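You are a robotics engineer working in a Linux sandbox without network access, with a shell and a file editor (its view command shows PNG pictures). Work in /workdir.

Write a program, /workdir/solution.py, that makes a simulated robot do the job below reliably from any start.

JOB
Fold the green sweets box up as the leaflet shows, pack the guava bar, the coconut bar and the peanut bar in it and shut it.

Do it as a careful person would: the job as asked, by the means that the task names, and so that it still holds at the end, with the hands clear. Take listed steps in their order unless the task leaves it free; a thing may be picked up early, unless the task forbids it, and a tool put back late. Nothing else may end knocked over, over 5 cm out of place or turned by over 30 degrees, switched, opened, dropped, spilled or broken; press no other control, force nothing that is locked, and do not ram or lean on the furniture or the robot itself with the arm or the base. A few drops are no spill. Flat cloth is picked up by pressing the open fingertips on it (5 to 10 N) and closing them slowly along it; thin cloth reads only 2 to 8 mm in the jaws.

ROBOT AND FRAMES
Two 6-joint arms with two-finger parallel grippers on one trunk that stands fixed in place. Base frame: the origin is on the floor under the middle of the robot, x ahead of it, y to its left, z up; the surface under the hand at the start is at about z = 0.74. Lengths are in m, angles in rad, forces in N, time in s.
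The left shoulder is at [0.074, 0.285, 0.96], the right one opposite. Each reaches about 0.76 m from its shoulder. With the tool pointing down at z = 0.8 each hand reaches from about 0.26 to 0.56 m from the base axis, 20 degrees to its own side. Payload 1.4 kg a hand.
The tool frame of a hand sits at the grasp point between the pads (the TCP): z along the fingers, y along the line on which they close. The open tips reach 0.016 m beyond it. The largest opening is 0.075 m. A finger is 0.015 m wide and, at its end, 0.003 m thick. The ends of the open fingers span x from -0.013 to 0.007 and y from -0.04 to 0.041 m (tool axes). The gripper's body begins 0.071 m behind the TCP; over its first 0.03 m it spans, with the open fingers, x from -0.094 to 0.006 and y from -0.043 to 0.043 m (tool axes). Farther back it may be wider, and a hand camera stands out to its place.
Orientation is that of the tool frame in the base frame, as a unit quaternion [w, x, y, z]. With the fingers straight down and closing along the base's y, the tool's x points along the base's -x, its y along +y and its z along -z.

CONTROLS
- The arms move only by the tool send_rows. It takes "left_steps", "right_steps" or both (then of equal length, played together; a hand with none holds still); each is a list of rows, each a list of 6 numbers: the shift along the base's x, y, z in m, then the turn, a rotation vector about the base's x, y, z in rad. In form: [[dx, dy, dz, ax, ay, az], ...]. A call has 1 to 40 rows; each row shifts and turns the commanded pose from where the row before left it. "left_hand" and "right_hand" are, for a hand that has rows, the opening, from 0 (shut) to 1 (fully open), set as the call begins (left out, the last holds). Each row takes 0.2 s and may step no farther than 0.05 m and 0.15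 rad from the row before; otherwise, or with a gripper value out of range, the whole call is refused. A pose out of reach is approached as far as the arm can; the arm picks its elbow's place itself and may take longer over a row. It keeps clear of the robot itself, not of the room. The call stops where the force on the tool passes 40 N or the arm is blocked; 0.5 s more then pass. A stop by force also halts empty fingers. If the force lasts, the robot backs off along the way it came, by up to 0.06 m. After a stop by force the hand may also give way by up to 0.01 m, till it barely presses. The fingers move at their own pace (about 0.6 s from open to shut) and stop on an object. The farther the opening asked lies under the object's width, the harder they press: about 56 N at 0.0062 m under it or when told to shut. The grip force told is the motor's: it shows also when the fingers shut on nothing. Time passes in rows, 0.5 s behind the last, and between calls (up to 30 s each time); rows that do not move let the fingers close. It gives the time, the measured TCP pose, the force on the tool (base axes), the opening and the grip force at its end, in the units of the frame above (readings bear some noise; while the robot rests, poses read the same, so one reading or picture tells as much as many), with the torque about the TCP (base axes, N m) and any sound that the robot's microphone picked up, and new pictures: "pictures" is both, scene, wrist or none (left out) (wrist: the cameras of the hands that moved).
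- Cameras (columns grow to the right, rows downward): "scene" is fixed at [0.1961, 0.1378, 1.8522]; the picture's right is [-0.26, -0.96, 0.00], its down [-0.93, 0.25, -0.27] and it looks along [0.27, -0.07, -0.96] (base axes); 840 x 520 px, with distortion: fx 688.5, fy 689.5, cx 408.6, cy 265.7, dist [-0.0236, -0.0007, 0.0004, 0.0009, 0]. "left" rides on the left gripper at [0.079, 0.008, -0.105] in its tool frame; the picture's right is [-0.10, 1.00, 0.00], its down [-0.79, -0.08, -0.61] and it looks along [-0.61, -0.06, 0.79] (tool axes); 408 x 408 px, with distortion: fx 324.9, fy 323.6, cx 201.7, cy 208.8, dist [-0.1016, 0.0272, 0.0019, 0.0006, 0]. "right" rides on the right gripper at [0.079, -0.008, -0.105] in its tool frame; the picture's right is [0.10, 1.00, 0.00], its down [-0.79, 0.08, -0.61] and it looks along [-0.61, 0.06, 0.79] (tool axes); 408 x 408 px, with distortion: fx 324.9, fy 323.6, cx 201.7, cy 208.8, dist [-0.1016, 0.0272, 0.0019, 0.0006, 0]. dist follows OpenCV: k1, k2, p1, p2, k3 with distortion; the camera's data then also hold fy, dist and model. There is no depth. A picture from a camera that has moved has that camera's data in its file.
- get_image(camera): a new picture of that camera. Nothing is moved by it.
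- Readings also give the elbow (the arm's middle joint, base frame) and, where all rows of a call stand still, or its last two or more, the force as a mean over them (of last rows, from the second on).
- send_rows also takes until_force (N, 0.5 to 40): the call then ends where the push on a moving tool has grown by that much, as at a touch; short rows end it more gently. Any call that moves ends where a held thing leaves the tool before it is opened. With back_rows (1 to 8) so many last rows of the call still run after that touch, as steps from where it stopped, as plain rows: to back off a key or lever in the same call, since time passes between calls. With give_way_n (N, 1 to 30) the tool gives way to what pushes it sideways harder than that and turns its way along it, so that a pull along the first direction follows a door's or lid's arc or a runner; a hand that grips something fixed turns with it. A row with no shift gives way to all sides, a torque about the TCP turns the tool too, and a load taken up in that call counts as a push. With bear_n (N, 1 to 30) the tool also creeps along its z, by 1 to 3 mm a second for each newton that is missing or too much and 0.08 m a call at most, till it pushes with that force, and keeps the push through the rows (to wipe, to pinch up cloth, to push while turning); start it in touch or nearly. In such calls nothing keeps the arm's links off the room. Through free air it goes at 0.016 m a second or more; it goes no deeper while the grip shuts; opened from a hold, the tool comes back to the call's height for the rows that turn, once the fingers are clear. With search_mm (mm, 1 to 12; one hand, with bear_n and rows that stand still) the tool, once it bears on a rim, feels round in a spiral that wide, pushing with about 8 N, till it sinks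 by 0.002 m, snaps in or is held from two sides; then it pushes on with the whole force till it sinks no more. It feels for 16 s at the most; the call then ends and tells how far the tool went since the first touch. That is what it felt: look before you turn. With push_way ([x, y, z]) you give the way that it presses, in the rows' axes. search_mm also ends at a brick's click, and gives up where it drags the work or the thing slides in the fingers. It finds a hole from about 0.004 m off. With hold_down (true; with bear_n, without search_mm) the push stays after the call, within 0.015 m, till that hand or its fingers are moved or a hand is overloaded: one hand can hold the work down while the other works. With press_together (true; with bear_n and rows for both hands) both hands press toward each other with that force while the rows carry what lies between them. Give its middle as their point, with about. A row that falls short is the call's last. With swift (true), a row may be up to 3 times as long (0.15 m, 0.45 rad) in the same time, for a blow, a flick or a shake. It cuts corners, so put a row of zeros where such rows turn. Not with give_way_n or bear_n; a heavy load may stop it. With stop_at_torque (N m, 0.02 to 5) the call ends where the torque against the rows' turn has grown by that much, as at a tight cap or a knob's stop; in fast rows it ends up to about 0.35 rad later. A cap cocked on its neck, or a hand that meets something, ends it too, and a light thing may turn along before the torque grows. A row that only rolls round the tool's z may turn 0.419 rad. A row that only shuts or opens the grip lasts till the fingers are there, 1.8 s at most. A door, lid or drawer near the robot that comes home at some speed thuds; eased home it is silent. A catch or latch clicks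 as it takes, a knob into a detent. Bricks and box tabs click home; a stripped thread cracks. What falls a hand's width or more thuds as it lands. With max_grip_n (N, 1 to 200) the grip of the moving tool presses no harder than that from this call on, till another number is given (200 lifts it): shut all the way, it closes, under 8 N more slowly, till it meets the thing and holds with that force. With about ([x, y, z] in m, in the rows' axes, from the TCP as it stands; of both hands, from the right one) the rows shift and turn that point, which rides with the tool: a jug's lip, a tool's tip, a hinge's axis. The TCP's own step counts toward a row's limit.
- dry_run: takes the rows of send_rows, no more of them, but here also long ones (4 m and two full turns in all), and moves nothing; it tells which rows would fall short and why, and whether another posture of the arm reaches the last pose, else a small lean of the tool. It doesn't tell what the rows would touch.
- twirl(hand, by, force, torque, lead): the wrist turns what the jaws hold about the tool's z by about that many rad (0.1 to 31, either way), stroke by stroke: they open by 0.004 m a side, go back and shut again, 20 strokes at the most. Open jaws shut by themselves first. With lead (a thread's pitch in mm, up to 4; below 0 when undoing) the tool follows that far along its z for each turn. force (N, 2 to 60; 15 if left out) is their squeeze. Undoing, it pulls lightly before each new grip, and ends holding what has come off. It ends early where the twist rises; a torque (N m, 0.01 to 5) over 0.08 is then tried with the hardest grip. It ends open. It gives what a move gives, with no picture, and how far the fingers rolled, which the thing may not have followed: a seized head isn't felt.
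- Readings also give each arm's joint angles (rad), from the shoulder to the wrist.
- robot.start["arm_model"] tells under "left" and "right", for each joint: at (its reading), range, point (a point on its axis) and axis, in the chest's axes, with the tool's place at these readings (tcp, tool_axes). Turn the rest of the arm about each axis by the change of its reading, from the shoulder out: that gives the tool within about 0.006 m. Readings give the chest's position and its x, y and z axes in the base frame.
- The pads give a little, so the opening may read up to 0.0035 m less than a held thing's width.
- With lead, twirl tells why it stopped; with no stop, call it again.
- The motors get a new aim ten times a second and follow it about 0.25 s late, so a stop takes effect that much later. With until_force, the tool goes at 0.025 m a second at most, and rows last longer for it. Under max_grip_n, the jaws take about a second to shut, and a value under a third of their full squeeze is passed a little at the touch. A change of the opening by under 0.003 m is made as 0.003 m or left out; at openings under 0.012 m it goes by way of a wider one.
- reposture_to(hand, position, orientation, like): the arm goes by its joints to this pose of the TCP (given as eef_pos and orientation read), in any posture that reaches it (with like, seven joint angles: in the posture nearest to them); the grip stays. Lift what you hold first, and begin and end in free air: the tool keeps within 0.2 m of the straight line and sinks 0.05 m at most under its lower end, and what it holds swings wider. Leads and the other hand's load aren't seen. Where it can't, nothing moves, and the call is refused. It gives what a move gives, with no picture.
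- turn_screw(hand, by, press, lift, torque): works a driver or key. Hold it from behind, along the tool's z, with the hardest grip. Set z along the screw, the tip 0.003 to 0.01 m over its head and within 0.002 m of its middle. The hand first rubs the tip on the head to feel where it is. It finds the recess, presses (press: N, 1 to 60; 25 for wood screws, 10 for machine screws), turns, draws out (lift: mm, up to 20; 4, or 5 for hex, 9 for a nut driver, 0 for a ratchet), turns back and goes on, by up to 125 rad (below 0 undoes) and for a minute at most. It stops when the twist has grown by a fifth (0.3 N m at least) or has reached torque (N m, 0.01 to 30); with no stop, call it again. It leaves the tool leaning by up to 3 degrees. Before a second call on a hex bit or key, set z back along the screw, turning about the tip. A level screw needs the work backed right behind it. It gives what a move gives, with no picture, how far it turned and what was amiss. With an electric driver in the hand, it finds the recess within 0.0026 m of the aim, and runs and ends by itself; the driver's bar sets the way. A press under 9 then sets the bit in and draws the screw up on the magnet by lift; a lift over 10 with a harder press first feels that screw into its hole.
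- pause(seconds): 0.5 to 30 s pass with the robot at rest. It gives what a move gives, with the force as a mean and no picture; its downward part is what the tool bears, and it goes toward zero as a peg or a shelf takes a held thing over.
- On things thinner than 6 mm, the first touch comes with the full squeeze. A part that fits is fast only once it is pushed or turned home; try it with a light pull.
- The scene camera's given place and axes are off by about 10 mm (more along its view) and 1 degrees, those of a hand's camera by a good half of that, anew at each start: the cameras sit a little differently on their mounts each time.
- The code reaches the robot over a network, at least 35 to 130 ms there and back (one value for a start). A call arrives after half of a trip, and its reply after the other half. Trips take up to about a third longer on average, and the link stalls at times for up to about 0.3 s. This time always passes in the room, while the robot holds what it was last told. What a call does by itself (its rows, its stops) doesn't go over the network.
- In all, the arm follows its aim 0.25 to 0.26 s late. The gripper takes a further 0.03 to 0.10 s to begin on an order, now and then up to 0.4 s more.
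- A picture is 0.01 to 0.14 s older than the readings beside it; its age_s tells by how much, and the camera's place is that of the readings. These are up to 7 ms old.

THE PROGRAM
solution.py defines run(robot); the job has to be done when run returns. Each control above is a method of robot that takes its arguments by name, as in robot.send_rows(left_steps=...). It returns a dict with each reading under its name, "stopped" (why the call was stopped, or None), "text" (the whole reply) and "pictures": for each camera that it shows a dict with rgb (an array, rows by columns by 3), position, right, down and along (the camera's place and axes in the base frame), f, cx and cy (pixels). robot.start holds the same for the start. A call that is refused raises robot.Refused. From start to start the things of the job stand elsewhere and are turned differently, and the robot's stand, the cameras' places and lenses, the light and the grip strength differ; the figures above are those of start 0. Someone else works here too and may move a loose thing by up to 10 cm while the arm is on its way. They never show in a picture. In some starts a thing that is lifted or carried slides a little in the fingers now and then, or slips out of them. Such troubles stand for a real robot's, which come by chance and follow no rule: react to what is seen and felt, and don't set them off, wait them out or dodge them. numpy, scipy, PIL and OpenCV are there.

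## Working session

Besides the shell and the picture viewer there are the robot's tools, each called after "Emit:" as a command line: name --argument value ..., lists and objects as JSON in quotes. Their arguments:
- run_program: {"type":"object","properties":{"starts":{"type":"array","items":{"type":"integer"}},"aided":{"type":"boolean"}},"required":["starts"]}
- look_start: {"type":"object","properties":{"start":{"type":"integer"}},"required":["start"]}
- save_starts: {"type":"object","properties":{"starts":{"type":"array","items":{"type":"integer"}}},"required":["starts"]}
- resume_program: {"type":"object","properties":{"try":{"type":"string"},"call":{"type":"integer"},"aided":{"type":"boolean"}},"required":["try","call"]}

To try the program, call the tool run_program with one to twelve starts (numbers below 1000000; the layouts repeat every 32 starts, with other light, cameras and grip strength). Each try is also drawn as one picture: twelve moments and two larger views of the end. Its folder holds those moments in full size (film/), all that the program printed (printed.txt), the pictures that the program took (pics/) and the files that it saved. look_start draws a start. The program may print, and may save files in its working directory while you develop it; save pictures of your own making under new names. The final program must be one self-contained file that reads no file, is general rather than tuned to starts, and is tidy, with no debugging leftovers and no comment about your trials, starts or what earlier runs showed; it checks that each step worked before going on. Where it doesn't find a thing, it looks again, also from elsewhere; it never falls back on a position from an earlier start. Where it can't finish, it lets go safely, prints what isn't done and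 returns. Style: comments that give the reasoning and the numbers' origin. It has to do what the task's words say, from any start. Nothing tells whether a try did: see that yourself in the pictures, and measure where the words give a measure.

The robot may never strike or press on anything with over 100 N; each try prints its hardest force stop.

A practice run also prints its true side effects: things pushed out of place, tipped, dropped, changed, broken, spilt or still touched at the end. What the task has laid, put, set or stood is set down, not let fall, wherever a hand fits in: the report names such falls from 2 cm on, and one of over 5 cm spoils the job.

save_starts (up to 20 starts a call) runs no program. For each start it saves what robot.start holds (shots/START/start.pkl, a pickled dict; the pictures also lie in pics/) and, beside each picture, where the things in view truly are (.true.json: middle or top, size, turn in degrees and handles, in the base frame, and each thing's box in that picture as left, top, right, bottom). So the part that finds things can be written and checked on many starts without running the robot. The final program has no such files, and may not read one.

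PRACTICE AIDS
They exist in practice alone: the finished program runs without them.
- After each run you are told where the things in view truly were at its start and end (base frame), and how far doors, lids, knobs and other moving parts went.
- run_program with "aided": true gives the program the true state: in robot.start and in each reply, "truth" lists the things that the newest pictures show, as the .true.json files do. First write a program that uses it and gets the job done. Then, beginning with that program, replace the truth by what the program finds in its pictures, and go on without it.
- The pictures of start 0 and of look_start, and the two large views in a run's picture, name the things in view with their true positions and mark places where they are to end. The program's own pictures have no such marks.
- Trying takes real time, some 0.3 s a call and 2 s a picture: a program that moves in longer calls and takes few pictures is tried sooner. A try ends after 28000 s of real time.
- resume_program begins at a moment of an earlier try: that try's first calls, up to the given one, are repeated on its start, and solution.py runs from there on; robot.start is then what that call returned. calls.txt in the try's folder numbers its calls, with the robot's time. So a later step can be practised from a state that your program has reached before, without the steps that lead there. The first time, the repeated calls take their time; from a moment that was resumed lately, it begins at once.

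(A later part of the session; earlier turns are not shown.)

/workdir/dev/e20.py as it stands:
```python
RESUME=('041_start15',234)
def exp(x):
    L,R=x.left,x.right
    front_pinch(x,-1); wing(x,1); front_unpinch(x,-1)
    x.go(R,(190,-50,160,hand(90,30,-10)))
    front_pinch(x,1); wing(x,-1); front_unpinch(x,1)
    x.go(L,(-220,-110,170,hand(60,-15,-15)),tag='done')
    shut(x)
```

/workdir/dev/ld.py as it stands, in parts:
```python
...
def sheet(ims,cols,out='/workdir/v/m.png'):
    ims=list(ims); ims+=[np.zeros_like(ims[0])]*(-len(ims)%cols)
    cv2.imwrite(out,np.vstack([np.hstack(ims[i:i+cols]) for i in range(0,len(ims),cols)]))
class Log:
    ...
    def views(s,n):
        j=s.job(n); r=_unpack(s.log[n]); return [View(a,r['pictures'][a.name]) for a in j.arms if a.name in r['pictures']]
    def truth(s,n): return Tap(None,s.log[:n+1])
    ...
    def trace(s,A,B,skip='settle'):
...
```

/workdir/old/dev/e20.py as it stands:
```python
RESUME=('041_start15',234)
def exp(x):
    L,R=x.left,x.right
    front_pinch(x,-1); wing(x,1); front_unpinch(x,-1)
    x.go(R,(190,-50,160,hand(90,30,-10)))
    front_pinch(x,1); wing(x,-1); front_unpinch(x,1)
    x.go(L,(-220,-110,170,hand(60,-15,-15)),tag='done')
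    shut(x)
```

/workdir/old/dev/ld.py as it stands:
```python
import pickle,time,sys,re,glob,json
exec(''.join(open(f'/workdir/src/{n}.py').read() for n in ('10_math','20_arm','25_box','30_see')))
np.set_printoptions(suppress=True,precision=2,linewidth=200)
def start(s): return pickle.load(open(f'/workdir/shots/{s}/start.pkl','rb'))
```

```bash
cd /workdir && cat src/40_move.py src/90_run.py src/75_pack.py src/34_bars.py; cat dev/x; ls dev
```

```text
# ---------------------------------------------------------------- moving

def pose(place, axes, force=(0, 0, 0), torque=(0, 0, 0)):
    """Where the fingertips are to be, the tool's axes, and what they are to exert there (N and N mm)."""
    return vec(*place), axes, vec(*force, *torque)


def shifted(start, x=0, y=0, z=0, force=(0, 0, 0)):
    return pose(start[0] + (x, y, z), start[1], force)


class Rig:
    """Both arms: turns the poses that the hands are really to take into rows, and keeps the readings."""

    FAST = 35                       # mm a row through free air

    def __init__(self, robot):
        self.robot = robot
        self.left, self.right = self.arms = [Arm(name, robot.start) for name in ("left", "right")]
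        self.clicks = 0

    def other(self, arm):
        return self.left if arm is self.right else self.right

    def path(self, arm, poses, step=FAST, ramp=4):
        """Joint readings and pushes along straight lines through the poses, by `step` mm and `ramp` N a row."""
        goals = [(arm.goal, arm.push)]
        place, axes = arm.pose(arm.goal)
        here = np.r_[place, hand_angles(axes)]
        for place, axes, wanted in poses:
            there, push = np.r_[place, hand_angles(axes)], goals[-1][1]
            # A row may turn 8.6 degrees; slow moves turn more slowly in proportion.
            count = int(max(length((there - here)[:3]) / step, length((there - here)[3:]) / min(6.3, step * 0.7),
                            length((wanted - push)[:3]) / ramp)) + 1
            for share in np.arange(1, count + 1) / count:
                between = here + (there - here) * share
                q = arm.solve((between[:3], hand(*between[3:])), goals[-1][0])
                if q is None:
                    raise Trouble(f"the {arm.name} hand cannot reach {place.round()}")
                goals.append((q, push + (wanted - push) * share))
            here = there
        return goals[1:] or goals

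    def play(self, goals, openings=(), wait=0, look=False, **options):
        """Run the arms' lists of goals together; with `look`, return their cameras' views at the end.

        An arm that is pressing on something takes part, so that it keeps its command.
        """
        goals = {arm: [(arm.goal, arm.push)] for arm in self.arms if arm.push.any()} | goals
        total, done = max(map(len, goals.values())) + wait + look, 0
        while done < total:
            rows, ends = {arm: [] for arm in goals}, []
            while done < total and len(ends) < 36:
                steps = {arm: arm.advance(*path[min(done, len(path) - 1)]) for arm, path in goals.items()}
                parts = int(max(max(length(step[:3]) / 0.048, length(step[3:]) / 0.145) for step in steps.values())) + 1
                for arm, step in steps.items():
                    rows[arm] += [(step / parts).tolist()] * parts
                done += 1
                ends += [done] * parts
            call = {arm.name + "_steps": steps for arm, steps in rows.items()}
            call |= {arm.name + "_hand": float(np.clip(width / 75, 0, 1)) for arm, width in dict(openings).items()}
            if look and done == total:
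                call["pictures"] = "wrist"
            try:
                reply = self.robot.send_rows(**call, **options)
            except self.robot.Refused as refusal:
                for arm in goals:
                    arm.forget_command()
                raise Trouble(f"a move was refused: {refusal}")
            for arm in self.arms:
                arm.read(reply)
            self.clicks += (reply.get("heard") or "").count("click")
            if reply["stopped"] or "short by" in reply["text"]:
                # The robot has dropped the rest of the call and holds the arms where they are.
                for arm in goals:
                    arm.forget_command()
                if "left the tool" not in (reply["stopped"] or "") or any(arm.carries for arm in goals):
                    raise Trouble("a hand was stopped on its way")
                # Card that springs out from between the fingers ends a call too; that does no harm.
                done = ends[min(int(re.search(r"\d+", reply["stopped"])[0]), len(ends)) - 1] - 1
        return [View(arm, reply["pictures"][arm.name]) for arm in goals] if look else None

    def move(self, arm, *poses, step=FAST, ramp=4, opening=None, **options):
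        return self.play({arm: self.path(arm, poses, step, ramp)}, () if opening is None else {arm: opening}, **options)

    def move_both(self, lefts, rights, step=FAST, ramp=4, opening=None, **options):
        goals = {arm: self.path(arm, poses, step, ramp) for arm, poses in zip(self.arms, (lefts, rights))}
        return self.play(goals, () if opening is None else dict.fromkeys(self.arms, opening), **options)

    def settle(self, arm):
        """In free air: take out what the hand is off its goal, down to the 2 mm by which the joints stick."""
        for _ in range(4):
            miss = arm.goal - arm.q
            if length(arm.pose()[0] - arm.pose(arm.goal)[0]) < 2 and np.abs(miss).max() < 0.02:
                break
            arm.bias = arm.bias + 0.6 * miss
            arm.lead = np.clip(arm.lead + 0.6 * miss, -arm.FRICTION, arm.FRICTION)
            self.move(arm)


# ---------------------------------------------------------------- the job

def prepare(job):
    """Find everything, make room, lay the blank crosswise and calibrate the arms there."""
    job.retry("find the blank", Job.get_bearings)
    choose_stations(job)
    job.ensure("lay the blank crosswise", lambda: is_at(job, job.crosswise), slide_blank, tries=9)
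    job.retry("calibrate the arms", lambda job: job.calibrate(job.find_bars(), job.LOOKS))
    make_room(job, needed_room(job, job.box.spot[None]))


def stands(job, *creases, least=70):
    return all(least < job.box.angles[crease] < 115 for crease in creases)


def fold_walls(job):
    for _ in range(3):
        for arm, crease, x, edge, pitch in ((job.left, "front", 35, -119.4, 12), (job.right, "tuck", 0, 286.3, 0)):
            job.ensure(f"lift the {crease}'s edge", lambda: job.box.angles[crease] > 11,
                       lambda job: pry(job, arm, crease, x, edge, pitch))
        job.attempt("raise the walls", raise_walls)
        if stands(job, "front", "back", least=55):
            return
    raise Trouble("it did not work to raise the walls")


def ensure_lengthwise(job, what, done, step):
    """Like `ensure`, for steps that need the box within reach of both hands and the lid pointing away."""
    def in_place(job):
        job.ensure("set the box straight", lambda: is_at(job, job.lengthwise, 25, 9), carry_box)
        step(job)

    job.ensure(what, done, in_place)


def fold_sides(job):
    job.find_bars()
    make_room(job, needed_room(job))
    for side in SIDES:
        ensure_lengthwise(job, "fold the ears in", lambda: not ears_to_fold(job, side), lambda job: fold_ears(job, side))
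    for side in SIDES:
        ensure_lengthwise(job, "raise a side", lambda: job.box.angles["outer", side] > 18, lambda job: raise_side(job, side))
        ensure_lengthwise(job, "fold a side wall", lambda: ("outer", side) in job.locked, lambda job: fold_side(job, side))


def pack_bars(job):
    def step(job):
        if not job.tried(f"pack the {name} bar", lambda job: pack(job, name)):
            job.find_bars()

    for name in BARS:
        ensure_lengthwise(job, f"pack the {name} bar", lambda: name in job.packed, step)


def shut_box(job):
    for side in SIDES:
        ensure_lengthwise(job, "fold a wing in", lambda: stands(job, ("wing", side), least=78),
                          lambda job: fold_wing(job, side))
    ensure_lengthwise(job, "shut the lid", lambda: stands(job, "lid", "tuck", least=83), shut_lid)


def run(robot):
    job = Job(robot)
    steps = [("lay the blank ready", prepare), ("raise the front and back walls", fold_walls),
             ("fold the side walls", fold_sides), ("pack the bars", pack_bars), ("shut the box", shut_box)]
    for number, (_, step) in enumerate(steps):
        try:
            step(job)
        except Trouble as trouble:
            job.withdraw()
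            print(f"Stopped: {trouble}. Not done: {'; '.join(what for what, _ in steps[number:])}.")
            return
    print("The box is folded, packed and shut.")
# ---------------------------------------------------------------- packing

def look_into_box(job, arm, name):
    """See from over the front wall whether this bar lies in the box, and note it."""
    worker = Hand(job, arm)
    view, = job.travel(arm, worker.placed(pose((0, -60, 110), hand(90, 0, -12))), opening=75, look=True)
    inside = (np.abs((CELLS - job.box.place) @ job.box.axes)[..., :2] < (75, 55)).all(2)
    area = (from_above([view], [verdict(view, name)], CARD + 1.5 * BAR[2])[inside] > 0.4).sum() * CELL ** 2
    if area > BAR[0] * BAR[1] / 5:
        job.packed.append(name)
        del job.bars[name]


def pack(job, name):
    """Lay a bar in the box: the first two side by side, with room for a finger between them, the third on top."""
    if way_to_grip(job, name, (PACKING_LEAN,)) is None:
        park(job, name, needed_room(job))
    arm, lean, start = pick_up(job, name, (PACKING_LEAN,))
    x, height = ((-27, CARD), (27, CARD), (0, CARD + BAR[2]))[len(job.packed)]

    def spot(x, y):
        return job.box.spot + job.box.axes @ vec(x, y, 90)

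    beside, over = spot(-150 * arm.side, -15), 80           # the walls are 64 mm high
    carry(job, arm, lean, start, beside)
    views = job.move(arm, grip(beside, lean, over), step=20, look=True)
    job.move(arm, grip(spot(x, -15), lean, over), grip(spot(x, -3), lean, over - 8), step=20)
    job.settle(arm)
    put_down(job, arm, grip(spot(x, 2), lean, height), opening=50)
    look_into_box(job, arm, name)


# ---------------------------------------------------------------- seeing the bars

BARS = ("guava", "coconut", "peanut")
BAR = vec(85, 42, 17)               # a bar's length, width and height, measured in pictures


class Bar:
    """A bar's middle and axes: x along it, z out of its upper face."""

    def __init__(self, name, place, axes):
        self.name, self.place, self.axes = name, place, axes

    @property
    def spot(self):
        return vec(*self.place[:2], heading(self.axes[:, 0]))

    def points(self):
        """Points all through the bar."""
        return (np.mgrid[-1:1:23j, -1:1:12j, -1:1:2j].reshape(3, -1).T * BAR / 2) @ self.axes.T + self.place


def search_bar(views, name, allowed, height=0):
    """The likeliest place, among the allowed cells, of a bar that lies at this height."""
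    votes = from_above(views, [verdict(view, name) for view in views], height + BAR[2])
    square = np.mgrid[-16:17, -16:17, 0:1].transpose(1, 2, 3, 0)[:, :, 0] * CELL
    best = -np.inf, None
    for yaw in range(-90, 90, 6):
        beyond = (np.abs(square @ rot_z(yaw)) - BAR / 2).max(2)
        face, ring = beyond < 0, (beyond > 3) & (beyond < 15)
        score = np.where(allowed, cv2.filter2D(votes, -1, face / face.sum() - ring / ring.sum()), -2)
        if score.max() > best[0]:
            place = CELLS.reshape(-1, 3)[score.argmax()] + UP * (height + BAR[2] / 2)
            best = score.max(), Bar(name, place, rot_z(yaw))
    return best[1]


def fit_bar(view, bar, free=(1, 1, 0, 0, 0, 1)):
    """Shift and turn a bar, along and about those of its axes that are free, onto its wrapper's outline.

    Returns the bar, how clearly its worst edge shows (0 to 1), and how many of its four edges are in view.
    """
    image, camera = verdict(view, bar.name), view.camera
    image[..., 0] = cv2.morphologyEx(image.prod(2), cv2.MORPH_CLOSE, np.ones((5, 5)))     # without the print
    outs = np.array([(1, 0, 0), (-1, 0, 0), (0, 1, 0), (0, -1, 0)])[:, None]
    rim = (outs + cross(outs, UP) * np.linspace(-0.8, 0.8, 12)[:, None] + UP) * BAR / 2
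    bands = outs * vec(0.8, 1.6, 2.5, 4, 6, 9)[:, None, None, None]

    def moved(x):
        change = np.zeros(6)
        change[np.flatnonzero(free)] = x
        return Bar(bar.name, bar.place + bar.axes @ change[:3], bar.axes @ turn(change[3:] / 40))

    def contrast(x):
        # Inside lies the upper face. Outside begins at the foot of the sides that face the camera.
        trial = moved(x)
        facing = (((camera[0] - trial.place) @ trial.axes - rim) * outs).sum(2) > 0
        points = np.array([rim - bands, rim + bands - facing[..., None] * UP * BAR[2]])
        pixels = view.project(points @ trial.axes.T + trial.place, camera)
        inside, outside = sample(image, pixels.reshape(12, -1, 2)).reshape(2, 6, 4, 12, 2)
        return (inside - outside)[..., 0] / 2, np.minimum(inside, outside)[..., 1]

    x = np.zeros(sum(free))
    for size in (6, 2):
        options = {"initial_simplex": x + size * np.eye(len(x) + 1, len(x)), "xatol": 0.1, "fatol": 1}
        x = minimize(lambda x: -contrast(x)[0].sum(), x, method="Nelder-Mead", options=options).x
    clear, shown = (part[2:].mean(0) for part in contrast(x))
    in_view = shown.sum(1) > 5
    edges = (clear * shown).sum(1)[in_view] / shown.sum(1)[in_view]
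    return moved(x), min(edges, default=0), in_view.sum()


#!/bin/bash
cd /workdir; { echo "exec(open('/workdir/dev/ld.py').read())"; cat; } > /tmp/an$$.py; OPENBLAS_NUM_THREADS=1 python /tmp/an$$.py; rm /tmp/an$$.py
ba0.py
base.py
bk.py
build.sh
cal0.py
cal1.py
col0.py
dry.py
e
e1.py
e10.py
e11.py
e12.py
e13.py
e14.py
e15.py
e16.py
e17.py
e18.py
e19.py
e2.py
e20.py
e3.py
e4.py
e5.py
e6.py
e7.py
e8.py
e9.py
ed.py
fake.py
fit0.py
fr0.py
g1.py
g2.py
g3.py
g4.py
g5.py
g6.py
g7.py
g8.py
geo.py
hand.py
hooks.py
kin.py
lay.py
ld.py
mini.py
mk.sh
mont.py
real.py
rect0.py
rp.py
st0.py
st1.py
t1.py
t2.py
t3.py
t4.py
t5.py
t6.py
tcal.py
tip0.py
tip1.py
tl.py
top.py
tr.py
trunk.py
ts.py
wrap.py
x
x1.py
xp.py
```

```bash
cd /workdir && dev/x <<'E'
L=Log('053'); L.trace(274,301)
E
```

```text
274 roll_over:11 R 62,-8,48 g 63,-8,43 F 1,-3,4 w50 RT98 RI22 box 418,-17,-94,0,0  
275 roll_over:12 R 61,-4,37 g 64,-8,29 F 1,-3,2 w42 RI35  
276 fold_side:16 R 66,2,20 g 72,-3,10 F -0,-0,4 w36 RFE94 RI52  
277 fold_side:17 R 77,5,21 g 79,-3,10 F -3,3,2 w9 RFE90 RT69 RI111 box 420,-16,-92,0,0  
278 fold_side:20 R 78,4,20 g 80,-3,10 F -0,0,1 w35  
279 fold_side:21 R 79,-41,95 g 80,-42,90 F -0,2,-0 w35  
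280 fold_side:26 R 68,-15,86 g 69,-15,82 F 0,-0,1 w0  
281 fold_side:27 R 71,-18,66 g 69,-15,66 F -1,-1,13 w0  
282 fold_side:30 R 68,-17,71 g 69,-15,66 F -1,-2,0 w0  
283 fold_side:26 R 69,20,84 g 69,20,82 F 0,-2,-0 w0 RW-4  
284 fold_side:27 R 74,21,64 g 69,20,66 F -2,1,13 w0 RW-9  
285 fold_side:30 R 71,22,70 g 69,20,66 F 0,-1,2 w0  
286 fold_side:26 R 69,-29,86 g 69,-30,82 F -1,3,-1 w0 RW-1  
287 fold_side:27 R 71,-31,66 g 69,-30,66 F 2,0,15 w0  
288 fold_side:30 R 69,-30,70 g 69,-30,66 F 1,-1,-0 w0  
289 release:2 R 64,-31,75 g 69,-30,66 F 0,-1,2 w14  
290 draw_back:3 R 103,-48,116 g 105,-50,110 F 0,1,-1 w14  
291 draw_back:3 R 140,-69,160 g 141,-70,153 F -1,-1,-1 w14  
292 rest:4 R 398,-125,234 g 395,-125,230 F -2,-2,-1 w14  
294 settle:8 R 395,-125,232 g 395,-125,230 F -1,-1,0 w14  
295 release:2 L -94,15,22 g -89,23,31 F 0,1,-1 w16 RI108 box 423,-19,-91,1,0  
296 draw_back:3 L -97,-10,79 g -99,-9,81 F 1,2,-1 w16  
297 draw_back:3 L -109,-40,130 g -109,-40,131 F 1,3,-1 w16  
298 rest:4 L -441,-117,229 g -445,-115,230 F 2,-2,-2 w16  
299 settle:8 L -445,-116,229 g -445,-115,230 F 0,-0,-1 w16  
300 look:10 L -226,-89,191 g -228,-87,190 F 0,1,1 w75 R 222,-95,193 g 224,-93,190 F 2,1,1 w75  
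301 pinch:3 L -117,-63,121 g -119,-65,124 F 0,0,1 w45  
```

```bash
cd /workdir && cat dev/ld.py; ls runs | tail -30; ls runs/053*/; sed -n 250,292p runs/053*/calls.txt | cut -c1-220
```

```text
import pickle,time,sys,re,glob,json,os
exec(''.join(open(f).read() for f in sorted(glob.glob('/workdir/src/*.py')))+'RESUME=None\n'+open('/workdir/dev/wrap.py').read())
def start(s): return pickle.load(open(f'/workdir/shots/{s}/start.pkl','rb'))
def overlay(view,box,camera=None,zoom=2,reach=3):
    camera=camera or view.camera
    im=cv2.resize(view.picture['rgb'][...,::-1],None,fx=zoom,fy=zoom,interpolation=cv2.INTER_CUBIC).copy()
    pts,out,panel,sc,miss=match_borders(view,view.tints,camera,box,reach)
    for p,m in zip(view.project(pts,camera),miss):
        cv2.circle(im,tuple(np.rint((p+.5)*zoom-.5).astype(int)),1,(255,255,0) if abs(m)<1.5 else (0,0,255),-1)
    return im
def sheet(ims,cols,out='/workdir/v/m.png'):
    ims=list(ims); ims+=[np.zeros_like(ims[0])]*(-len(ims)%cols)
    cv2.imwrite(out,np.vstack([np.hstack(ims[i:i+cols]) for i in range(0,len(ims),cols)]))
class Log:
    def __init__(s,run): s.dir=glob.glob(f'/workdir/runs/{run}*')[0]; s.log=pickle.load(open(s.dir+'/log.pkl','rb')); s.tap=Tap(None,s.log[:1])
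    def job(s,n,after=False):
        j=Job(s.tap); r=s.log[n]; restore(j,r.get('after',r['state']) if after else r['state'],s.log)
        for a in j.arms: a.read(r)
        return j
    def views(s,n):
        j=s.job(n); r=_unpack(s.log[n]); return [View(a,r['pictures'][a.name]) for a in j.arms if a.name in r['pictures']]
    def truth(s,n): return Tap(None,s.log[:n+1])
    def find(s,text,pics=False): return [n for n,r in enumerate(s.log) if text in r.get('where','') and (r['pictures'] or not pics)]
    def trace(s,A,B,skip='settle'):
        f=lambda v:','.join('%.0f'%u for u in v); T=s.truth(A-1); last=dict(T.A); lb=None
        for n in range(A,min(B+1,len(s.log))):
            r=s.log[n]; T.note(r)
            if r['where'].startswith(skip) and n+1<len(s.log) and s.log[n+1]['where'].startswith(skip): continue
            j=s.job(n); b=j.box; t=[]; loc=lambda p:(p-b.place)@b.axes
            for a in j.arms:
                if a.name+'_steps' in r['call'] and (np.abs(r['call'][a.name+'_steps']).max()>1e-5 or a.name+'_hand' in r['call']):
                    t+=[a.name[0].upper(),f(loc(a.pose()[0])),'g',f(loc(a.pose(a.goal)[0])),'F',f(np.array(r[a.name+'_ft_force'])@b.axes),'w%.0f'%a.width]
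            for k in CREASES:
                if abs(T.A.get(k,0)-last.get(k,0))>2.5: last[k]=T.A[k]; t.append(f'{short(k)}{T.A[k]:.0f}')
            tr=T.T.get('green sweets box')
            if tr:
                now=np.r_[true_spot(T),tr['centre'][2]*1000-741,tr['tilt']]
                if lb is None or np.abs(wrap(now-lb)).max()>1.5: lb=now; t.append('box '+f(now))
            print(n,r['where'].split()[0],*t,'STOP' if r['stopped'] else '',r.get('heard') or '')
def bar_overlay(v,b,size=110,zoom=3):
    c=v.project(b.place); ims=[]
    for src in (v.picture['rgb'][...,::-1].copy(),cv2.cvtColor(((verdict(v,b.name).prod(2)+1)*127).astype(np.uint8),cv2.COLOR_GRAY2BGR)):
        im=cv2.warpAffine(src,np.array([[zoom,0,(size/2-c[0])*zoom],[0,zoom,(size/2-c[1])*zoom]]),(size*zoom,)*2,flags=cv2.INTER_CUBIC)
        for z,col in ((1,(255,0,0)),(-1,(0,200,0))):
            p=v.project((np.array([[1,1,z],[1,-1,z],[-1,-1,z],[-1,1,z]])*BAR/2)@b.axes.T+b.place)
            cv2.polylines(im,[np.rint((p-c+size/2)*zoom).astype(np.int32)],True,col,1)
        ims.append(im)
    return np.hstack(ims)
028_start15
029_start15
030_start15
031_start15
032_start15
033_start15
034_start15
035_start15
036_start15
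037_start15
038_start15
039_start15
040_start15
041_start15
042_start15
043_start15
044_start15
045_start15
046_start33
046_start46
047_start15
048_start15
049_start15
050_start0
050_start15
050_start4
051_start0
051_start15
052_start0
053_start0
calls.txt
film
film.png
log.pkl
pics
printed.txt
solution.py
250 650.0 s send_rows
251 653.7 s send_rows
252 660.3 s send_rows
253 661.5 s send_rows
254 662.5 s send_rows
255 663.2 s send_rows
256 664.0 s send_rows
257 664.8 s send_rows
258 665.5 s send_rows
259 667.1 s send_rows
260 667.9 s send_rows
261 668.7 s send_rows
262 669.5 s send_rows
263 670.2 s send_rows
264 671.8 s send_rows
265 673.8 s send_rows
266 675.0 s send_rows
267 678.0 s send_rows
268 679.2 s send_rows
269 680.0 s send_rows
270 683.3 s send_rows
271 684.3 s send_rows
272 686.3 s send_rows
273 687.7 s send_rows
274 688.9 s send_rows
275 689.8 s send_rows
276 691.2 s send_rows
277 692.8 s send_rows
278 694.0 s send_rows
279 695.8 s send_rows
280 698.0 s send_rows
281 700.3 s send_rows
282 701.2 s send_rows
283 702.4 s send_rows
284 704.7 s send_rows
285 706.1 s send_rows
286 707.5 s send_rows
287 709.7 s send_rows
288 711.1 s send_rows
289 712.5 s send_rows
290 714.1 s send_rows
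291 715.7 s send_rows
292 718.6 s send_rows
```

```bash
cd /workdir && dev/x <<'E'
L=Log('053'); L.trace(252,277)
for n in (275,276,277,279,281,284,287,300):
    print(n, {k:round(v,1) for k,v in L.truth(n).A.items()})
E
```

```text
252 pinch:3 L -120,-9,161 g -119,-8,162 F -2,-1,0 w45 box 425,-21,-89,0,0  
253 pinch:4 L -109,9,104 g -106,11,106 F -0,-1,1 w45  
254 pinch:4 L -109,9,104 g -106,11,106 F -1,1,1 w45  
258 settle:8 L -106,11,106 g -106,11,106 F -0,1,-0 w45  
259 pinch:5 L -92,37,45 g -92,34,42 F -2,-3,-0 w45  
263 settle:8 L -92,32,39 g -92,34,42 F -0,-1,-0 w45  
264 pinch:7 L -92,32,39 g -92,34,42 F -2,-1,0 w2 LBE73  
265 pinch_back_ear:7 L -91,20,30 g -92,20,31 F 1,2,0 w2 B89  
266 press:2 L -93,16,25 g -92,20,31 F 1,4,6 w2  
267 roll_over:3 R 225,-6,39 g 225,-8,40 F 0,-0,1 w0  
268 roll_over:3 R 226,-9,37 g 225,-8,40 F 1,2,-1 w0  
269 settle:8 R 224,-8,40 g 225,-8,40 F 1,1,-0 w0  
270 roll_over:4 R 131,-10,100 g 135,-8,94 F 0,0,-0 w0 RO63 box 423,-20,-90,1,0  
271 roll_over:7 R 148,-7,82 g 150,-4,79 F -1,-2,1 w58 RO66 box 421,-19,-91,1,0  
272 roll_over:8 R 81,-11,92 g 82,-5,88 F 4,-3,1 w58 RO90 RT31 RI14 LBE76 box 418,-17,-93,1,0  
273 roll_over:10 R 68,-12,58 g 65,-8,60 F 4,-3,3 w58 RT95 RI11  
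274 roll_over:11 R 62,-8,48 g 63,-8,43 F 1,-3,4 w50 RT98 RI22  
275 roll_over:12 R 61,-4,37 g 64,-8,29 F 1,-3,2 w42 RI35  
276 fold_side:16 R 66,2,20 g 72,-3,10 F -0,-0,4 w36 RFE94 RI52  
277 fold_side:17 R 77,5,21 g 79,-3,10 F -3,3,2 w9 RFE90 RT69 RI111 box 420,-16,-92,0,0  
275 {('front ear', 1): 95.7, ('top', 1): 98.8, ('outer', 1): 90.1, ('inner', 1): 35.1, 'front': 89.9, ('back ear', 1): 89.7, ('front ear', -1): 97.4, 'back': 89.3, ('wing', 1): -0.5, ('outer', -1): 0.1, 'lid': -0.0, ('top', -1): 0.8, 'tuck': 18.1, ('wing', -1): 0.2, ('back ear', -1): 75.6, ('inner', -1): -0.0}
276 {('front ear', 1): 94.2, ('top', 1): 99.2, ('outer', 1): 90.4, ('inner', 1): 52.2, 'front': 89.9, ('back ear', 1): 90.3, ('front ear', -1): 97.4, 'back': 89.3, ('wing', 1): -0.5, ('outer', -1): 0.1, 'lid': -0.0, ('top', -1): 0.8, 'tuck': 18.1, ('wing', -1): 0.2, ('back ear', -1): 75.6, ('inner', -1): -0.0}
277 {('front ear', 1): 89.6, ('top', 1): 69.2, ('outer', 1): 90.0, ('inner', 1): 110.9, 'front': 89.9, ('back ear', 1): 89.6, ('front ear', -1): 97.3, 'back': 89.3, ('wing', 1): -0.5, ('outer', -1): 0.1, 'lid': -0.0, ('top', -1): 0.7, 'tuck': 18.1, ('wing', -1): 0.2, ('back ear', -1): 75.0, ('inner', -1): -0.0}
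279 {('front ear', 1): 89.5, ('top', 1): 69.4, ('outer', 1): 89.9, ('inner', 1): 109.4, 'front': 89.9, ('back ear', 1): 89.5, ('front ear', -1): 97.3, 'back': 89.4, ('wing', 1): -1.4, ('outer', -1): 0.1, 'lid': -0.0, ('top', -1): 0.7, 'tuck': 18.1, ('wing', -1): 0.2, ('back ear', -1): 74.9, ('inner', -1): -0.0}
281 {('front ear', 1): 89.5, ('top', 1): 69.7, ('outer', 1): 89.9, ('inner', 1): 109.0, 'front': 89.9, ('back ear', 1): 89.5, ('front ear', -1): 97.3, 'back': 89.4, ('wing', 1): -1.4, ('outer', -1): 0.1, 'lid': -0.0, ('top', -1): 0.7, 'tuck': 18.1, ('wing', -1): 0.2, ('back ear', -1): 74.8, ('inner', -1): -0.0}
284 {('front ear', 1): 89.5, ('top', 1): 69.7, ('outer', 1): 89.8, ('inner', 1): 108.8, 'front': 89.9, ('back ear', 1): 89.5, ('front ear', -1): 97.3, 'back': 89.4, ('wing', 1): -8.6, ('outer', -1): 0.1, 'lid': -0.0, ('top', -1): 0.7, 'tuck': 18.1, ('wing', -1): 0.2, ('back ear', -1): 74.3, ('inner', -1): -0.0}
287 {('front ear', 1): 89.5, ('top', 1): 69.9, ('outer', 1): 89.9, ('inner', 1): 108.6, 'front': 89.9, ('back ear', 1): 89.5, ('front ear', -1): 97.3, 'back': 89.4, ('wing', 1): -1.3, ('outer', -1): 0.1, 'lid': -0.0, ('top', -1): 0.7, 'tuck': 18.1, ('wing', -1): 0.2, ('back ear', -1): 73.9, ('inner', -1): -0.0}
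300 {('front ear', 1): 89.5, ('top', 1): 69.6, ('outer', 1): 89.8, ('inner', 1): 108.3, 'front': 89.9, ('back ear', 1): 89.5, ('front ear', -1): 97.6, 'back': 89.6, ('wing', 1): -1.3, ('outer', -1): -0.0, 'lid': -1.1, ('top', -1): 0.7, 'tuck': 18.0, ('wing', -1): 0.2, ('back ear', -1): 74.4, ('inner', -1): -0.0}
```

```bash
cd /workdir && sed -n 1,75p src/25_box.py; grep -n "def seat" -A28 dev/xp.py | head -60; grep -n "click" runs/0[2-4]*/printed.txt | cut -c1-200 | head -20
```

```text
# ---------------------------------------------------------------- the box

CARD = 3.0                          # the card's thickness; the creases bend about its middle
LEFT, RIGHT = -1, 1                 # the box's sides, as signs of its x
SIDES = (RIGHT, LEFT)


def make_panels():
    """Each panel's parent, a point of its crease, the way out from there, and its outline when flat.

    The box's frame: origin under the middle of the floor panel, y toward the lid, z up. The sizes were
    measured in hand-camera pictures of the flat blank.
    """
    def mirrored(half):
        return half + [(-x, y) for x, y in half[::-1]]

    panels = {
        "floor": (None, (0, 0), (0, 1), mirrored([(83.2, -56.6), (83.2, 56.6)])),
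        "front": ("floor", (0, -56.6), (0, -1),
                  mirrored([(5.4, -109.9), (9.6, -114), (11, -119.4), (79.8, -119.4), (79.8, -56.6)])),
        "back": ("floor", (0, 56.6), (0, 1), mirrored([(79.8, 56.6), (79.8, 119.4)])),
        "lid": ("back", (0, 119.4), (0, 1), mirrored([(72.1, 119.4), (72.1, 229.1)])),
        "tuck": ("lid", (0, 229.1), (0, 1),
                 mirrored([(67.3, 229.1), (67.3, 268.5), (64.4, 275.4), (60.2, 280.8), (54.5, 284.3), (48, 286.3)]))}
    ear = [(79.8, 59), (131, 59), (132.5, 63), (132.5, 101.6), (107.5, 115.6), (79.8, 117.3)]
    wing = [(72.1, 121.9), (73.9, 121.9), (88.9, 127), (102, 136.6), (116.4, 153.8), (126, 169.2), (126, 203.9),
            (72.1, 222.9)]
    for side in SIDES:
        for name, parent, crease, outline in (
                ("front ear", "front", 79.8, [(x, -y) for x, y in ear[::-1]]),
                ("back ear", "back", 79.8, ear),
                ("wing", "lid", 72.1, wing),
                ("outer", "floor", 83.2, [(83.2, -57.9), (146.3, -57.9), (146.3, 57.9), (83.2, 57.9)]),
                ("top", ("outer", side), 146.3, [(146.3, -57.9), (152.9, -53.8), (152.9, 53.8), (146.3, 57.9)]),
                ("inner", ("top", side), 152.9, [(152.9, -53.8), (214.6, -50.7), (214.6, 50.7), (152.9, 53.8)])):
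            panels[name, side] = (parent, (side * crease, 0), (side, 0), [(side * x, y) for x, y in outline[::side]])
    return {name: (parent, vec(*crease, CARD / 2), vec(*out, 0), np.array([(x, y, CARD / 2) for x, y in outline]))
            for name, (parent, crease, out, outline) in panels.items()}


PANELS = make_panels()
NAMES = list(PANELS)
CREASES = NAMES[1:]                 # a crease has the name of the panel that swings on it


def hangs_on(name, crease):
    return name is not None and (name == crease or hangs_on(PANELS[name][0], crease))


HANGS = np.array([[hangs_on(name, crease) for crease in CREASES] for name in NAMES])


def draw_plan():
    """The flat blank at two pixels a millimetre: each panel's number, and -1 beside the card."""
    plan = np.full((1200, 1200), -1, np.int8)
    for number, name in enumerate(NAMES):
        cv2.fillPoly(plan, [np.rint(PANELS[name][3][:, :2] * 2 + 600).astype(np.int32)], number)
    return plan


PLAN = draw_plan()


def panel_at(points):
    cells = np.clip(points[..., :2] * 2 + 600.5, 0, 1199).astype(int)
    return PLAN[cells[..., 1], cells[..., 0]]


def edge_points():
    """Points every 4 mm round each panel: their place, the edge's direction, their panel, and if it is cut.

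    A crease is listed once for either way that it may face.
    """
    found = []
    for number, name in enumerate(NAMES):
runs/037_start15/printed.txt:2:138 touch 68,-12,67 g 68,-12,66 F 1,1,2 F90 LBE76 LFE92 RFE90 RI98 RO90 RT81  heard: click, click
runs/039_start15/printed.txt:13:171 seat -72,-18,62 g -69,-15,66 F 1,0,12 F87 LBE90 LFE90 LI98 LO90 LT82 RFE90 RI86 RO90 RT93  heard: click, click
```

```bash
cd /workdir && grep -n "seat\|touch" dev/xp.py dev/e1[4-9].py dev/e20.py | cut -c1-220 | head; for r in 036 037 038 039; do echo == $r; cut -c1-200 runs/${r}_start15/printed.txt | head -18; done; ls start0 start0/pics; ls v | head -50
```

```text
dev/xp.py:202:    x.go(a,M(s,68,-12,65,H),M(s,68,-12,65,H,(0,0,-10)),step=6,wait=1,tag='seat')
dev/xp.py:253:    x.go(a,M(s,69,-15,66,H),M(s,69,-15,66,H,(0,0,-10)),step=6,wait=1,tag='seat')
dev/e17.py:8:    x.go(a,(68,-12,66,H),step=6,tag='touch')
== 036
132 low 67,-2,14 g 71,-3,10 F 1,-0,1 B89 F90 LBE76 LFE92 RBE89 RFE90 RI56 RO89 RT98 
133 squeeze 79,-2,14 g 78,-3,10 F 1,0,2 F90 LBE76 LFE92 RBE90 RFE90 RI109 RO90 RT71 
0.0084
134 let 80,-2,13 g 80,-3,10 F -1,1,0 F90 LBE76 LFE92 RBE90 RFE90 RI103 RO90 RT76 
135 let 80,-2,13 g 80,-3,10 F -1,1,-0 F90 LBE76 LFE92 RBE90 RFE90 RI102 RO90 RT77 
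== 037
136 out 82,-43,89 g 80,-42,90 F -0,2,-1 B89 LBE76 LFE92 RFE90 RI102 RO90 RT77 
138 touch 68,-12,67 g 68,-12,66 F 1,1,2 F90 LBE76 LFE92 RFE90 RI98 RO90 RT81  heard: click, click
139 F8 68,-13,65 g 68,-12,64 F -0,-1,11 F90 LBE76 LFE92 RFE90 RI98 RO90 RT81 
140 F16 69,-15,62 g 68,-12,64 F 0,0,18 F90 LBE76 LFE92 RFE90 RI86 RO90 RT94 
141 F24 72,-19,56 g 68,-12,64 F -1,-0,24 F90 LBE76 LFE92 RFE90 RI86 RO90 RT94 
142 F32 74,-18,55 g 68,-12,64 F -1,0,31 F90 LBE76 LFE92 RFE90 RI86 RO90 RT94 
143 off 66,-12,93 g 68,-12,90 F -0,2,-1 LBE76 LFE92 RFE90 RI86 RO90 RT93 
{'cmd', 'heard', 'truth', 'pictures', 'stopped', 'chest position', 't', 'push', 'chest axes', 'text', 'goal'}
== 038
147 let -72,-41,94 g -71,-41,95 F 2,2,-0 B90 F90 L-2 LBE80 LFE92 RFE90 RT93 BOX 17 34 -0 y21 t0
154 pinch 28,-57,42 g 28,-57,42 F -1,-2,1 B90 F89 L-2 LFE92 RI86 RO90 RT93 BOX 2 2 3 y-1 t3
156 lifted 28,-57,63 g 28,-57,62 F -0,0,-2 B90 F89 L-2 LFE92 RI86 RO90 RT93 BOX 1 1 23 y-1 t2
157 under -201,-7,3 g -200,-8,4 F -1,-1,2 B90 F89 L-2 LBE80 LFE92 RI86 RO90 RT93 BOX 1 1 24 y-1 t2
158 down 31,-58,40 g 28,-57,42 F 1,1,11 B90 F89 L-2 LBE80 LFE92 LI2 LO5 LT3 RI86 RO90 RT93 BOX 2 0 2 y-1 t2
160 up -72,-7,111 g -72,-8,112 F -3,-2,1 F89 L-2 LBE90 LFE92 LI9 LO90 LT10 RI86 RO90 RT93 BOX 0 0 2 y-1 t2
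161 over -41,-7,78 g -38,-8,81 F -4,1,2 F89 L-2 LBE90 LFE92 LI12 LO90 LT71 RI86 RO90 RT93 BOX 0 0 2 y-1 t2
162 open w63 -81,-5,56 g -66,-8,60 F -4,0,4 F87 LBE90 LFE92 LI7 LO39 LT105 RFE90 RI86 RO90 RT93 BOX 0 0 1 y-1 t0
163 roll122 w58 -92,-5,43 g -69,-8,46 F -3,2,4 F87 LBE88 LFE92 LI6 LO26 LT118 RFE90 RI86 RO90 RT93 BOX 0 0 1 y-1 t0
164 roll138 w48 -102,-5,31 g -71,-8,36 F -2,1,4 F87 LBE90 LFE88 LI6 LO14 LT130 RFE90 RI86 RO90 RT93 BOX 0 0 1 y-1 t0
165 low -86,-4,21 g -73,-3,10 F -1,-1,4 B91 F88 LBE102 LFE101 LI7 LO3 LT155 RFE90 RI87 RO90 RT93 BOX 0 0 -0 y-1 t0
166 squeeze -87,-0,28 g -79,-3,10 F 5,-2,9 B90 F86 LBE90 LFE90 LI9 LO-14 LT158 RFE90 RI87 RO90 RT93 BOX -2 2 6 y-1 t4
0.0157
168 out -80,-42,88 g -80,-42,90 F -1,-0,-1 B90 F88 LBE90 LFE92 LO11 LT89 RI87 RO90 RT93 BOX -2 1 1 y0 t1
Traceback (most recent call last):
== 039
158 down 30,-59,41 g 28,-57,42 F 1,1,14 B90 F89 L-2 LBE80 LFE92 LI2 LO5 LT2 RI86 RO90 RT93 BOX 2 -1 3 y-1 t2
159 w0 -184,-7,48 g -182,-8,48 F -2,2,-1 B90 F89 LBE80 LFE92 LI11 LO18 LT12 RBE90 RI86 RO90 RT93 BOX 0 0 3 y-1 t2
160 w0 -133,-8,94 g -135,-8,94 F -3,-1,-2 F89 LBE86 LFE92 LI6 LO58 LT7 RBE90 RI86 RO90 RT93 BOX 0 0 3 y-1 t2
161 w58 -147,-4,80 g -150,-4,79 F 1,1,2 F89 LBE88 LFE92 LI5 LO66 LT5 RBE90 RI86 RO90 RT93 BOX 0 0 3 y-1 t2
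162 w58 -81,-6,86 g -82,-5,88 F -4,-1,1 F89 L-2 LBE90 LFE92 LI13 LO90 LT41 RI86 RO90 RT93 BOX 0 0 2 y-1 t2
163 w58 -72,-6,55 g -65,-8,60 F -5,-2,4 B88 F89 L-2 LFE92 LI11 LO90 LT99 RI86 RO90 RT93 BOX 0 0 2 y-1 t2
164 w50 -64,-6,43 g -63,-8,43 F -1,-1,3 B88 F89 L-2 LFE92 LI25 LO90 LT100 RI86 RO90 RT93 BOX 0 0 2 y-1 t1
165 w42 -62,-5,34 g -64,-8,29 F -3,0,3 B88 F88 L-2 LFE91 LI37 LO90 LT100 RI86 RO90 RT93 BOX 0 0 1 y-1 t1
166 low -69,-1,16 g -72,-3,10 F -1,-2,3 B88 F88 L-2 LFE90 LI55 LO90 LT99 RI86 RO90 RT93 BOX 0 0 1 y-1 t0
167 squeeze -80,1,18 g -79,-3,10 F -0,-1,2 B88 F87 LBE90 LFE90 LI108 LO90 LT73 RFE90 RI86 RO90 RT93 BOX 0 1 -0 y-1 t0
0.0085
169 out -81,-42,88 g -80,-42,90 F -0,-1,-1 F88 LBE90 LFE90 LI100 LO90 LT80 RFE90 RI86 RO90 RT93 BOX 0 1 1 y-1 t0
171 seat -72,-18,62 g -69,-15,66 F 1,0,12 F87 LBE90 LFE90 LI98 LO90 LT82 RFE90 RI86 RO90 RT93  heard: click, click
172 off -90,-32,109 g -90,-30,110 F 1,1,-2 B89 F89 LBE90 LFE90 LI98 LO90 LT82 RI86 RO90 RT93 BOX 0 0 2 y0 t1
175 free 150,-60,139 g 150,-60,140 F -2,-3,0 F89 L-2 LBE90 LFE90 LI98 LO90 LT82 RO90 RT93 BOX 2 -1 -0 y-1 t0
guava bar 0.0418 8.4
192 set 2,3,10 g -0,2,6 F 0,0,1 F90 L5 LBE90 LFE90 LI98 LO90 LT82 RT93 T20 BOX 149 22 -0 y-4 t0
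0.0418
start0:
pics

start0/pics:
000_left.json
000_left.png
000_right.json
000_right.png
000_scene.json
000_scene.png
a.png
avg.npy
half.npy
leaf.png
m.png
m0.png
m1.png
m2.png
m3.png
r0.png
views.pkl
views2.pkl
```

```bash
cd /workdir && dev/x <<'E'
L=Log('053')
vs=L.views(300)
ims=[cv2.resize(v.picture['rgb'][...,::-1],None,fx=2,fy=2,interpolation=cv2.INTER_CUBIC) for v in vs]
sheet(ims,2)
T=L.truth(300)
print(json.dumps(T.T['green sweets box'])[:2500])
E
```

```text
{"name": "green sweets box", "centre": [0.423, -0.019, 0.742], "size": [0.166, 0.113, 0.003], "yaw": -91.0, "tilt": 0, "foot_top_z": [0.74, 0.743]}
```

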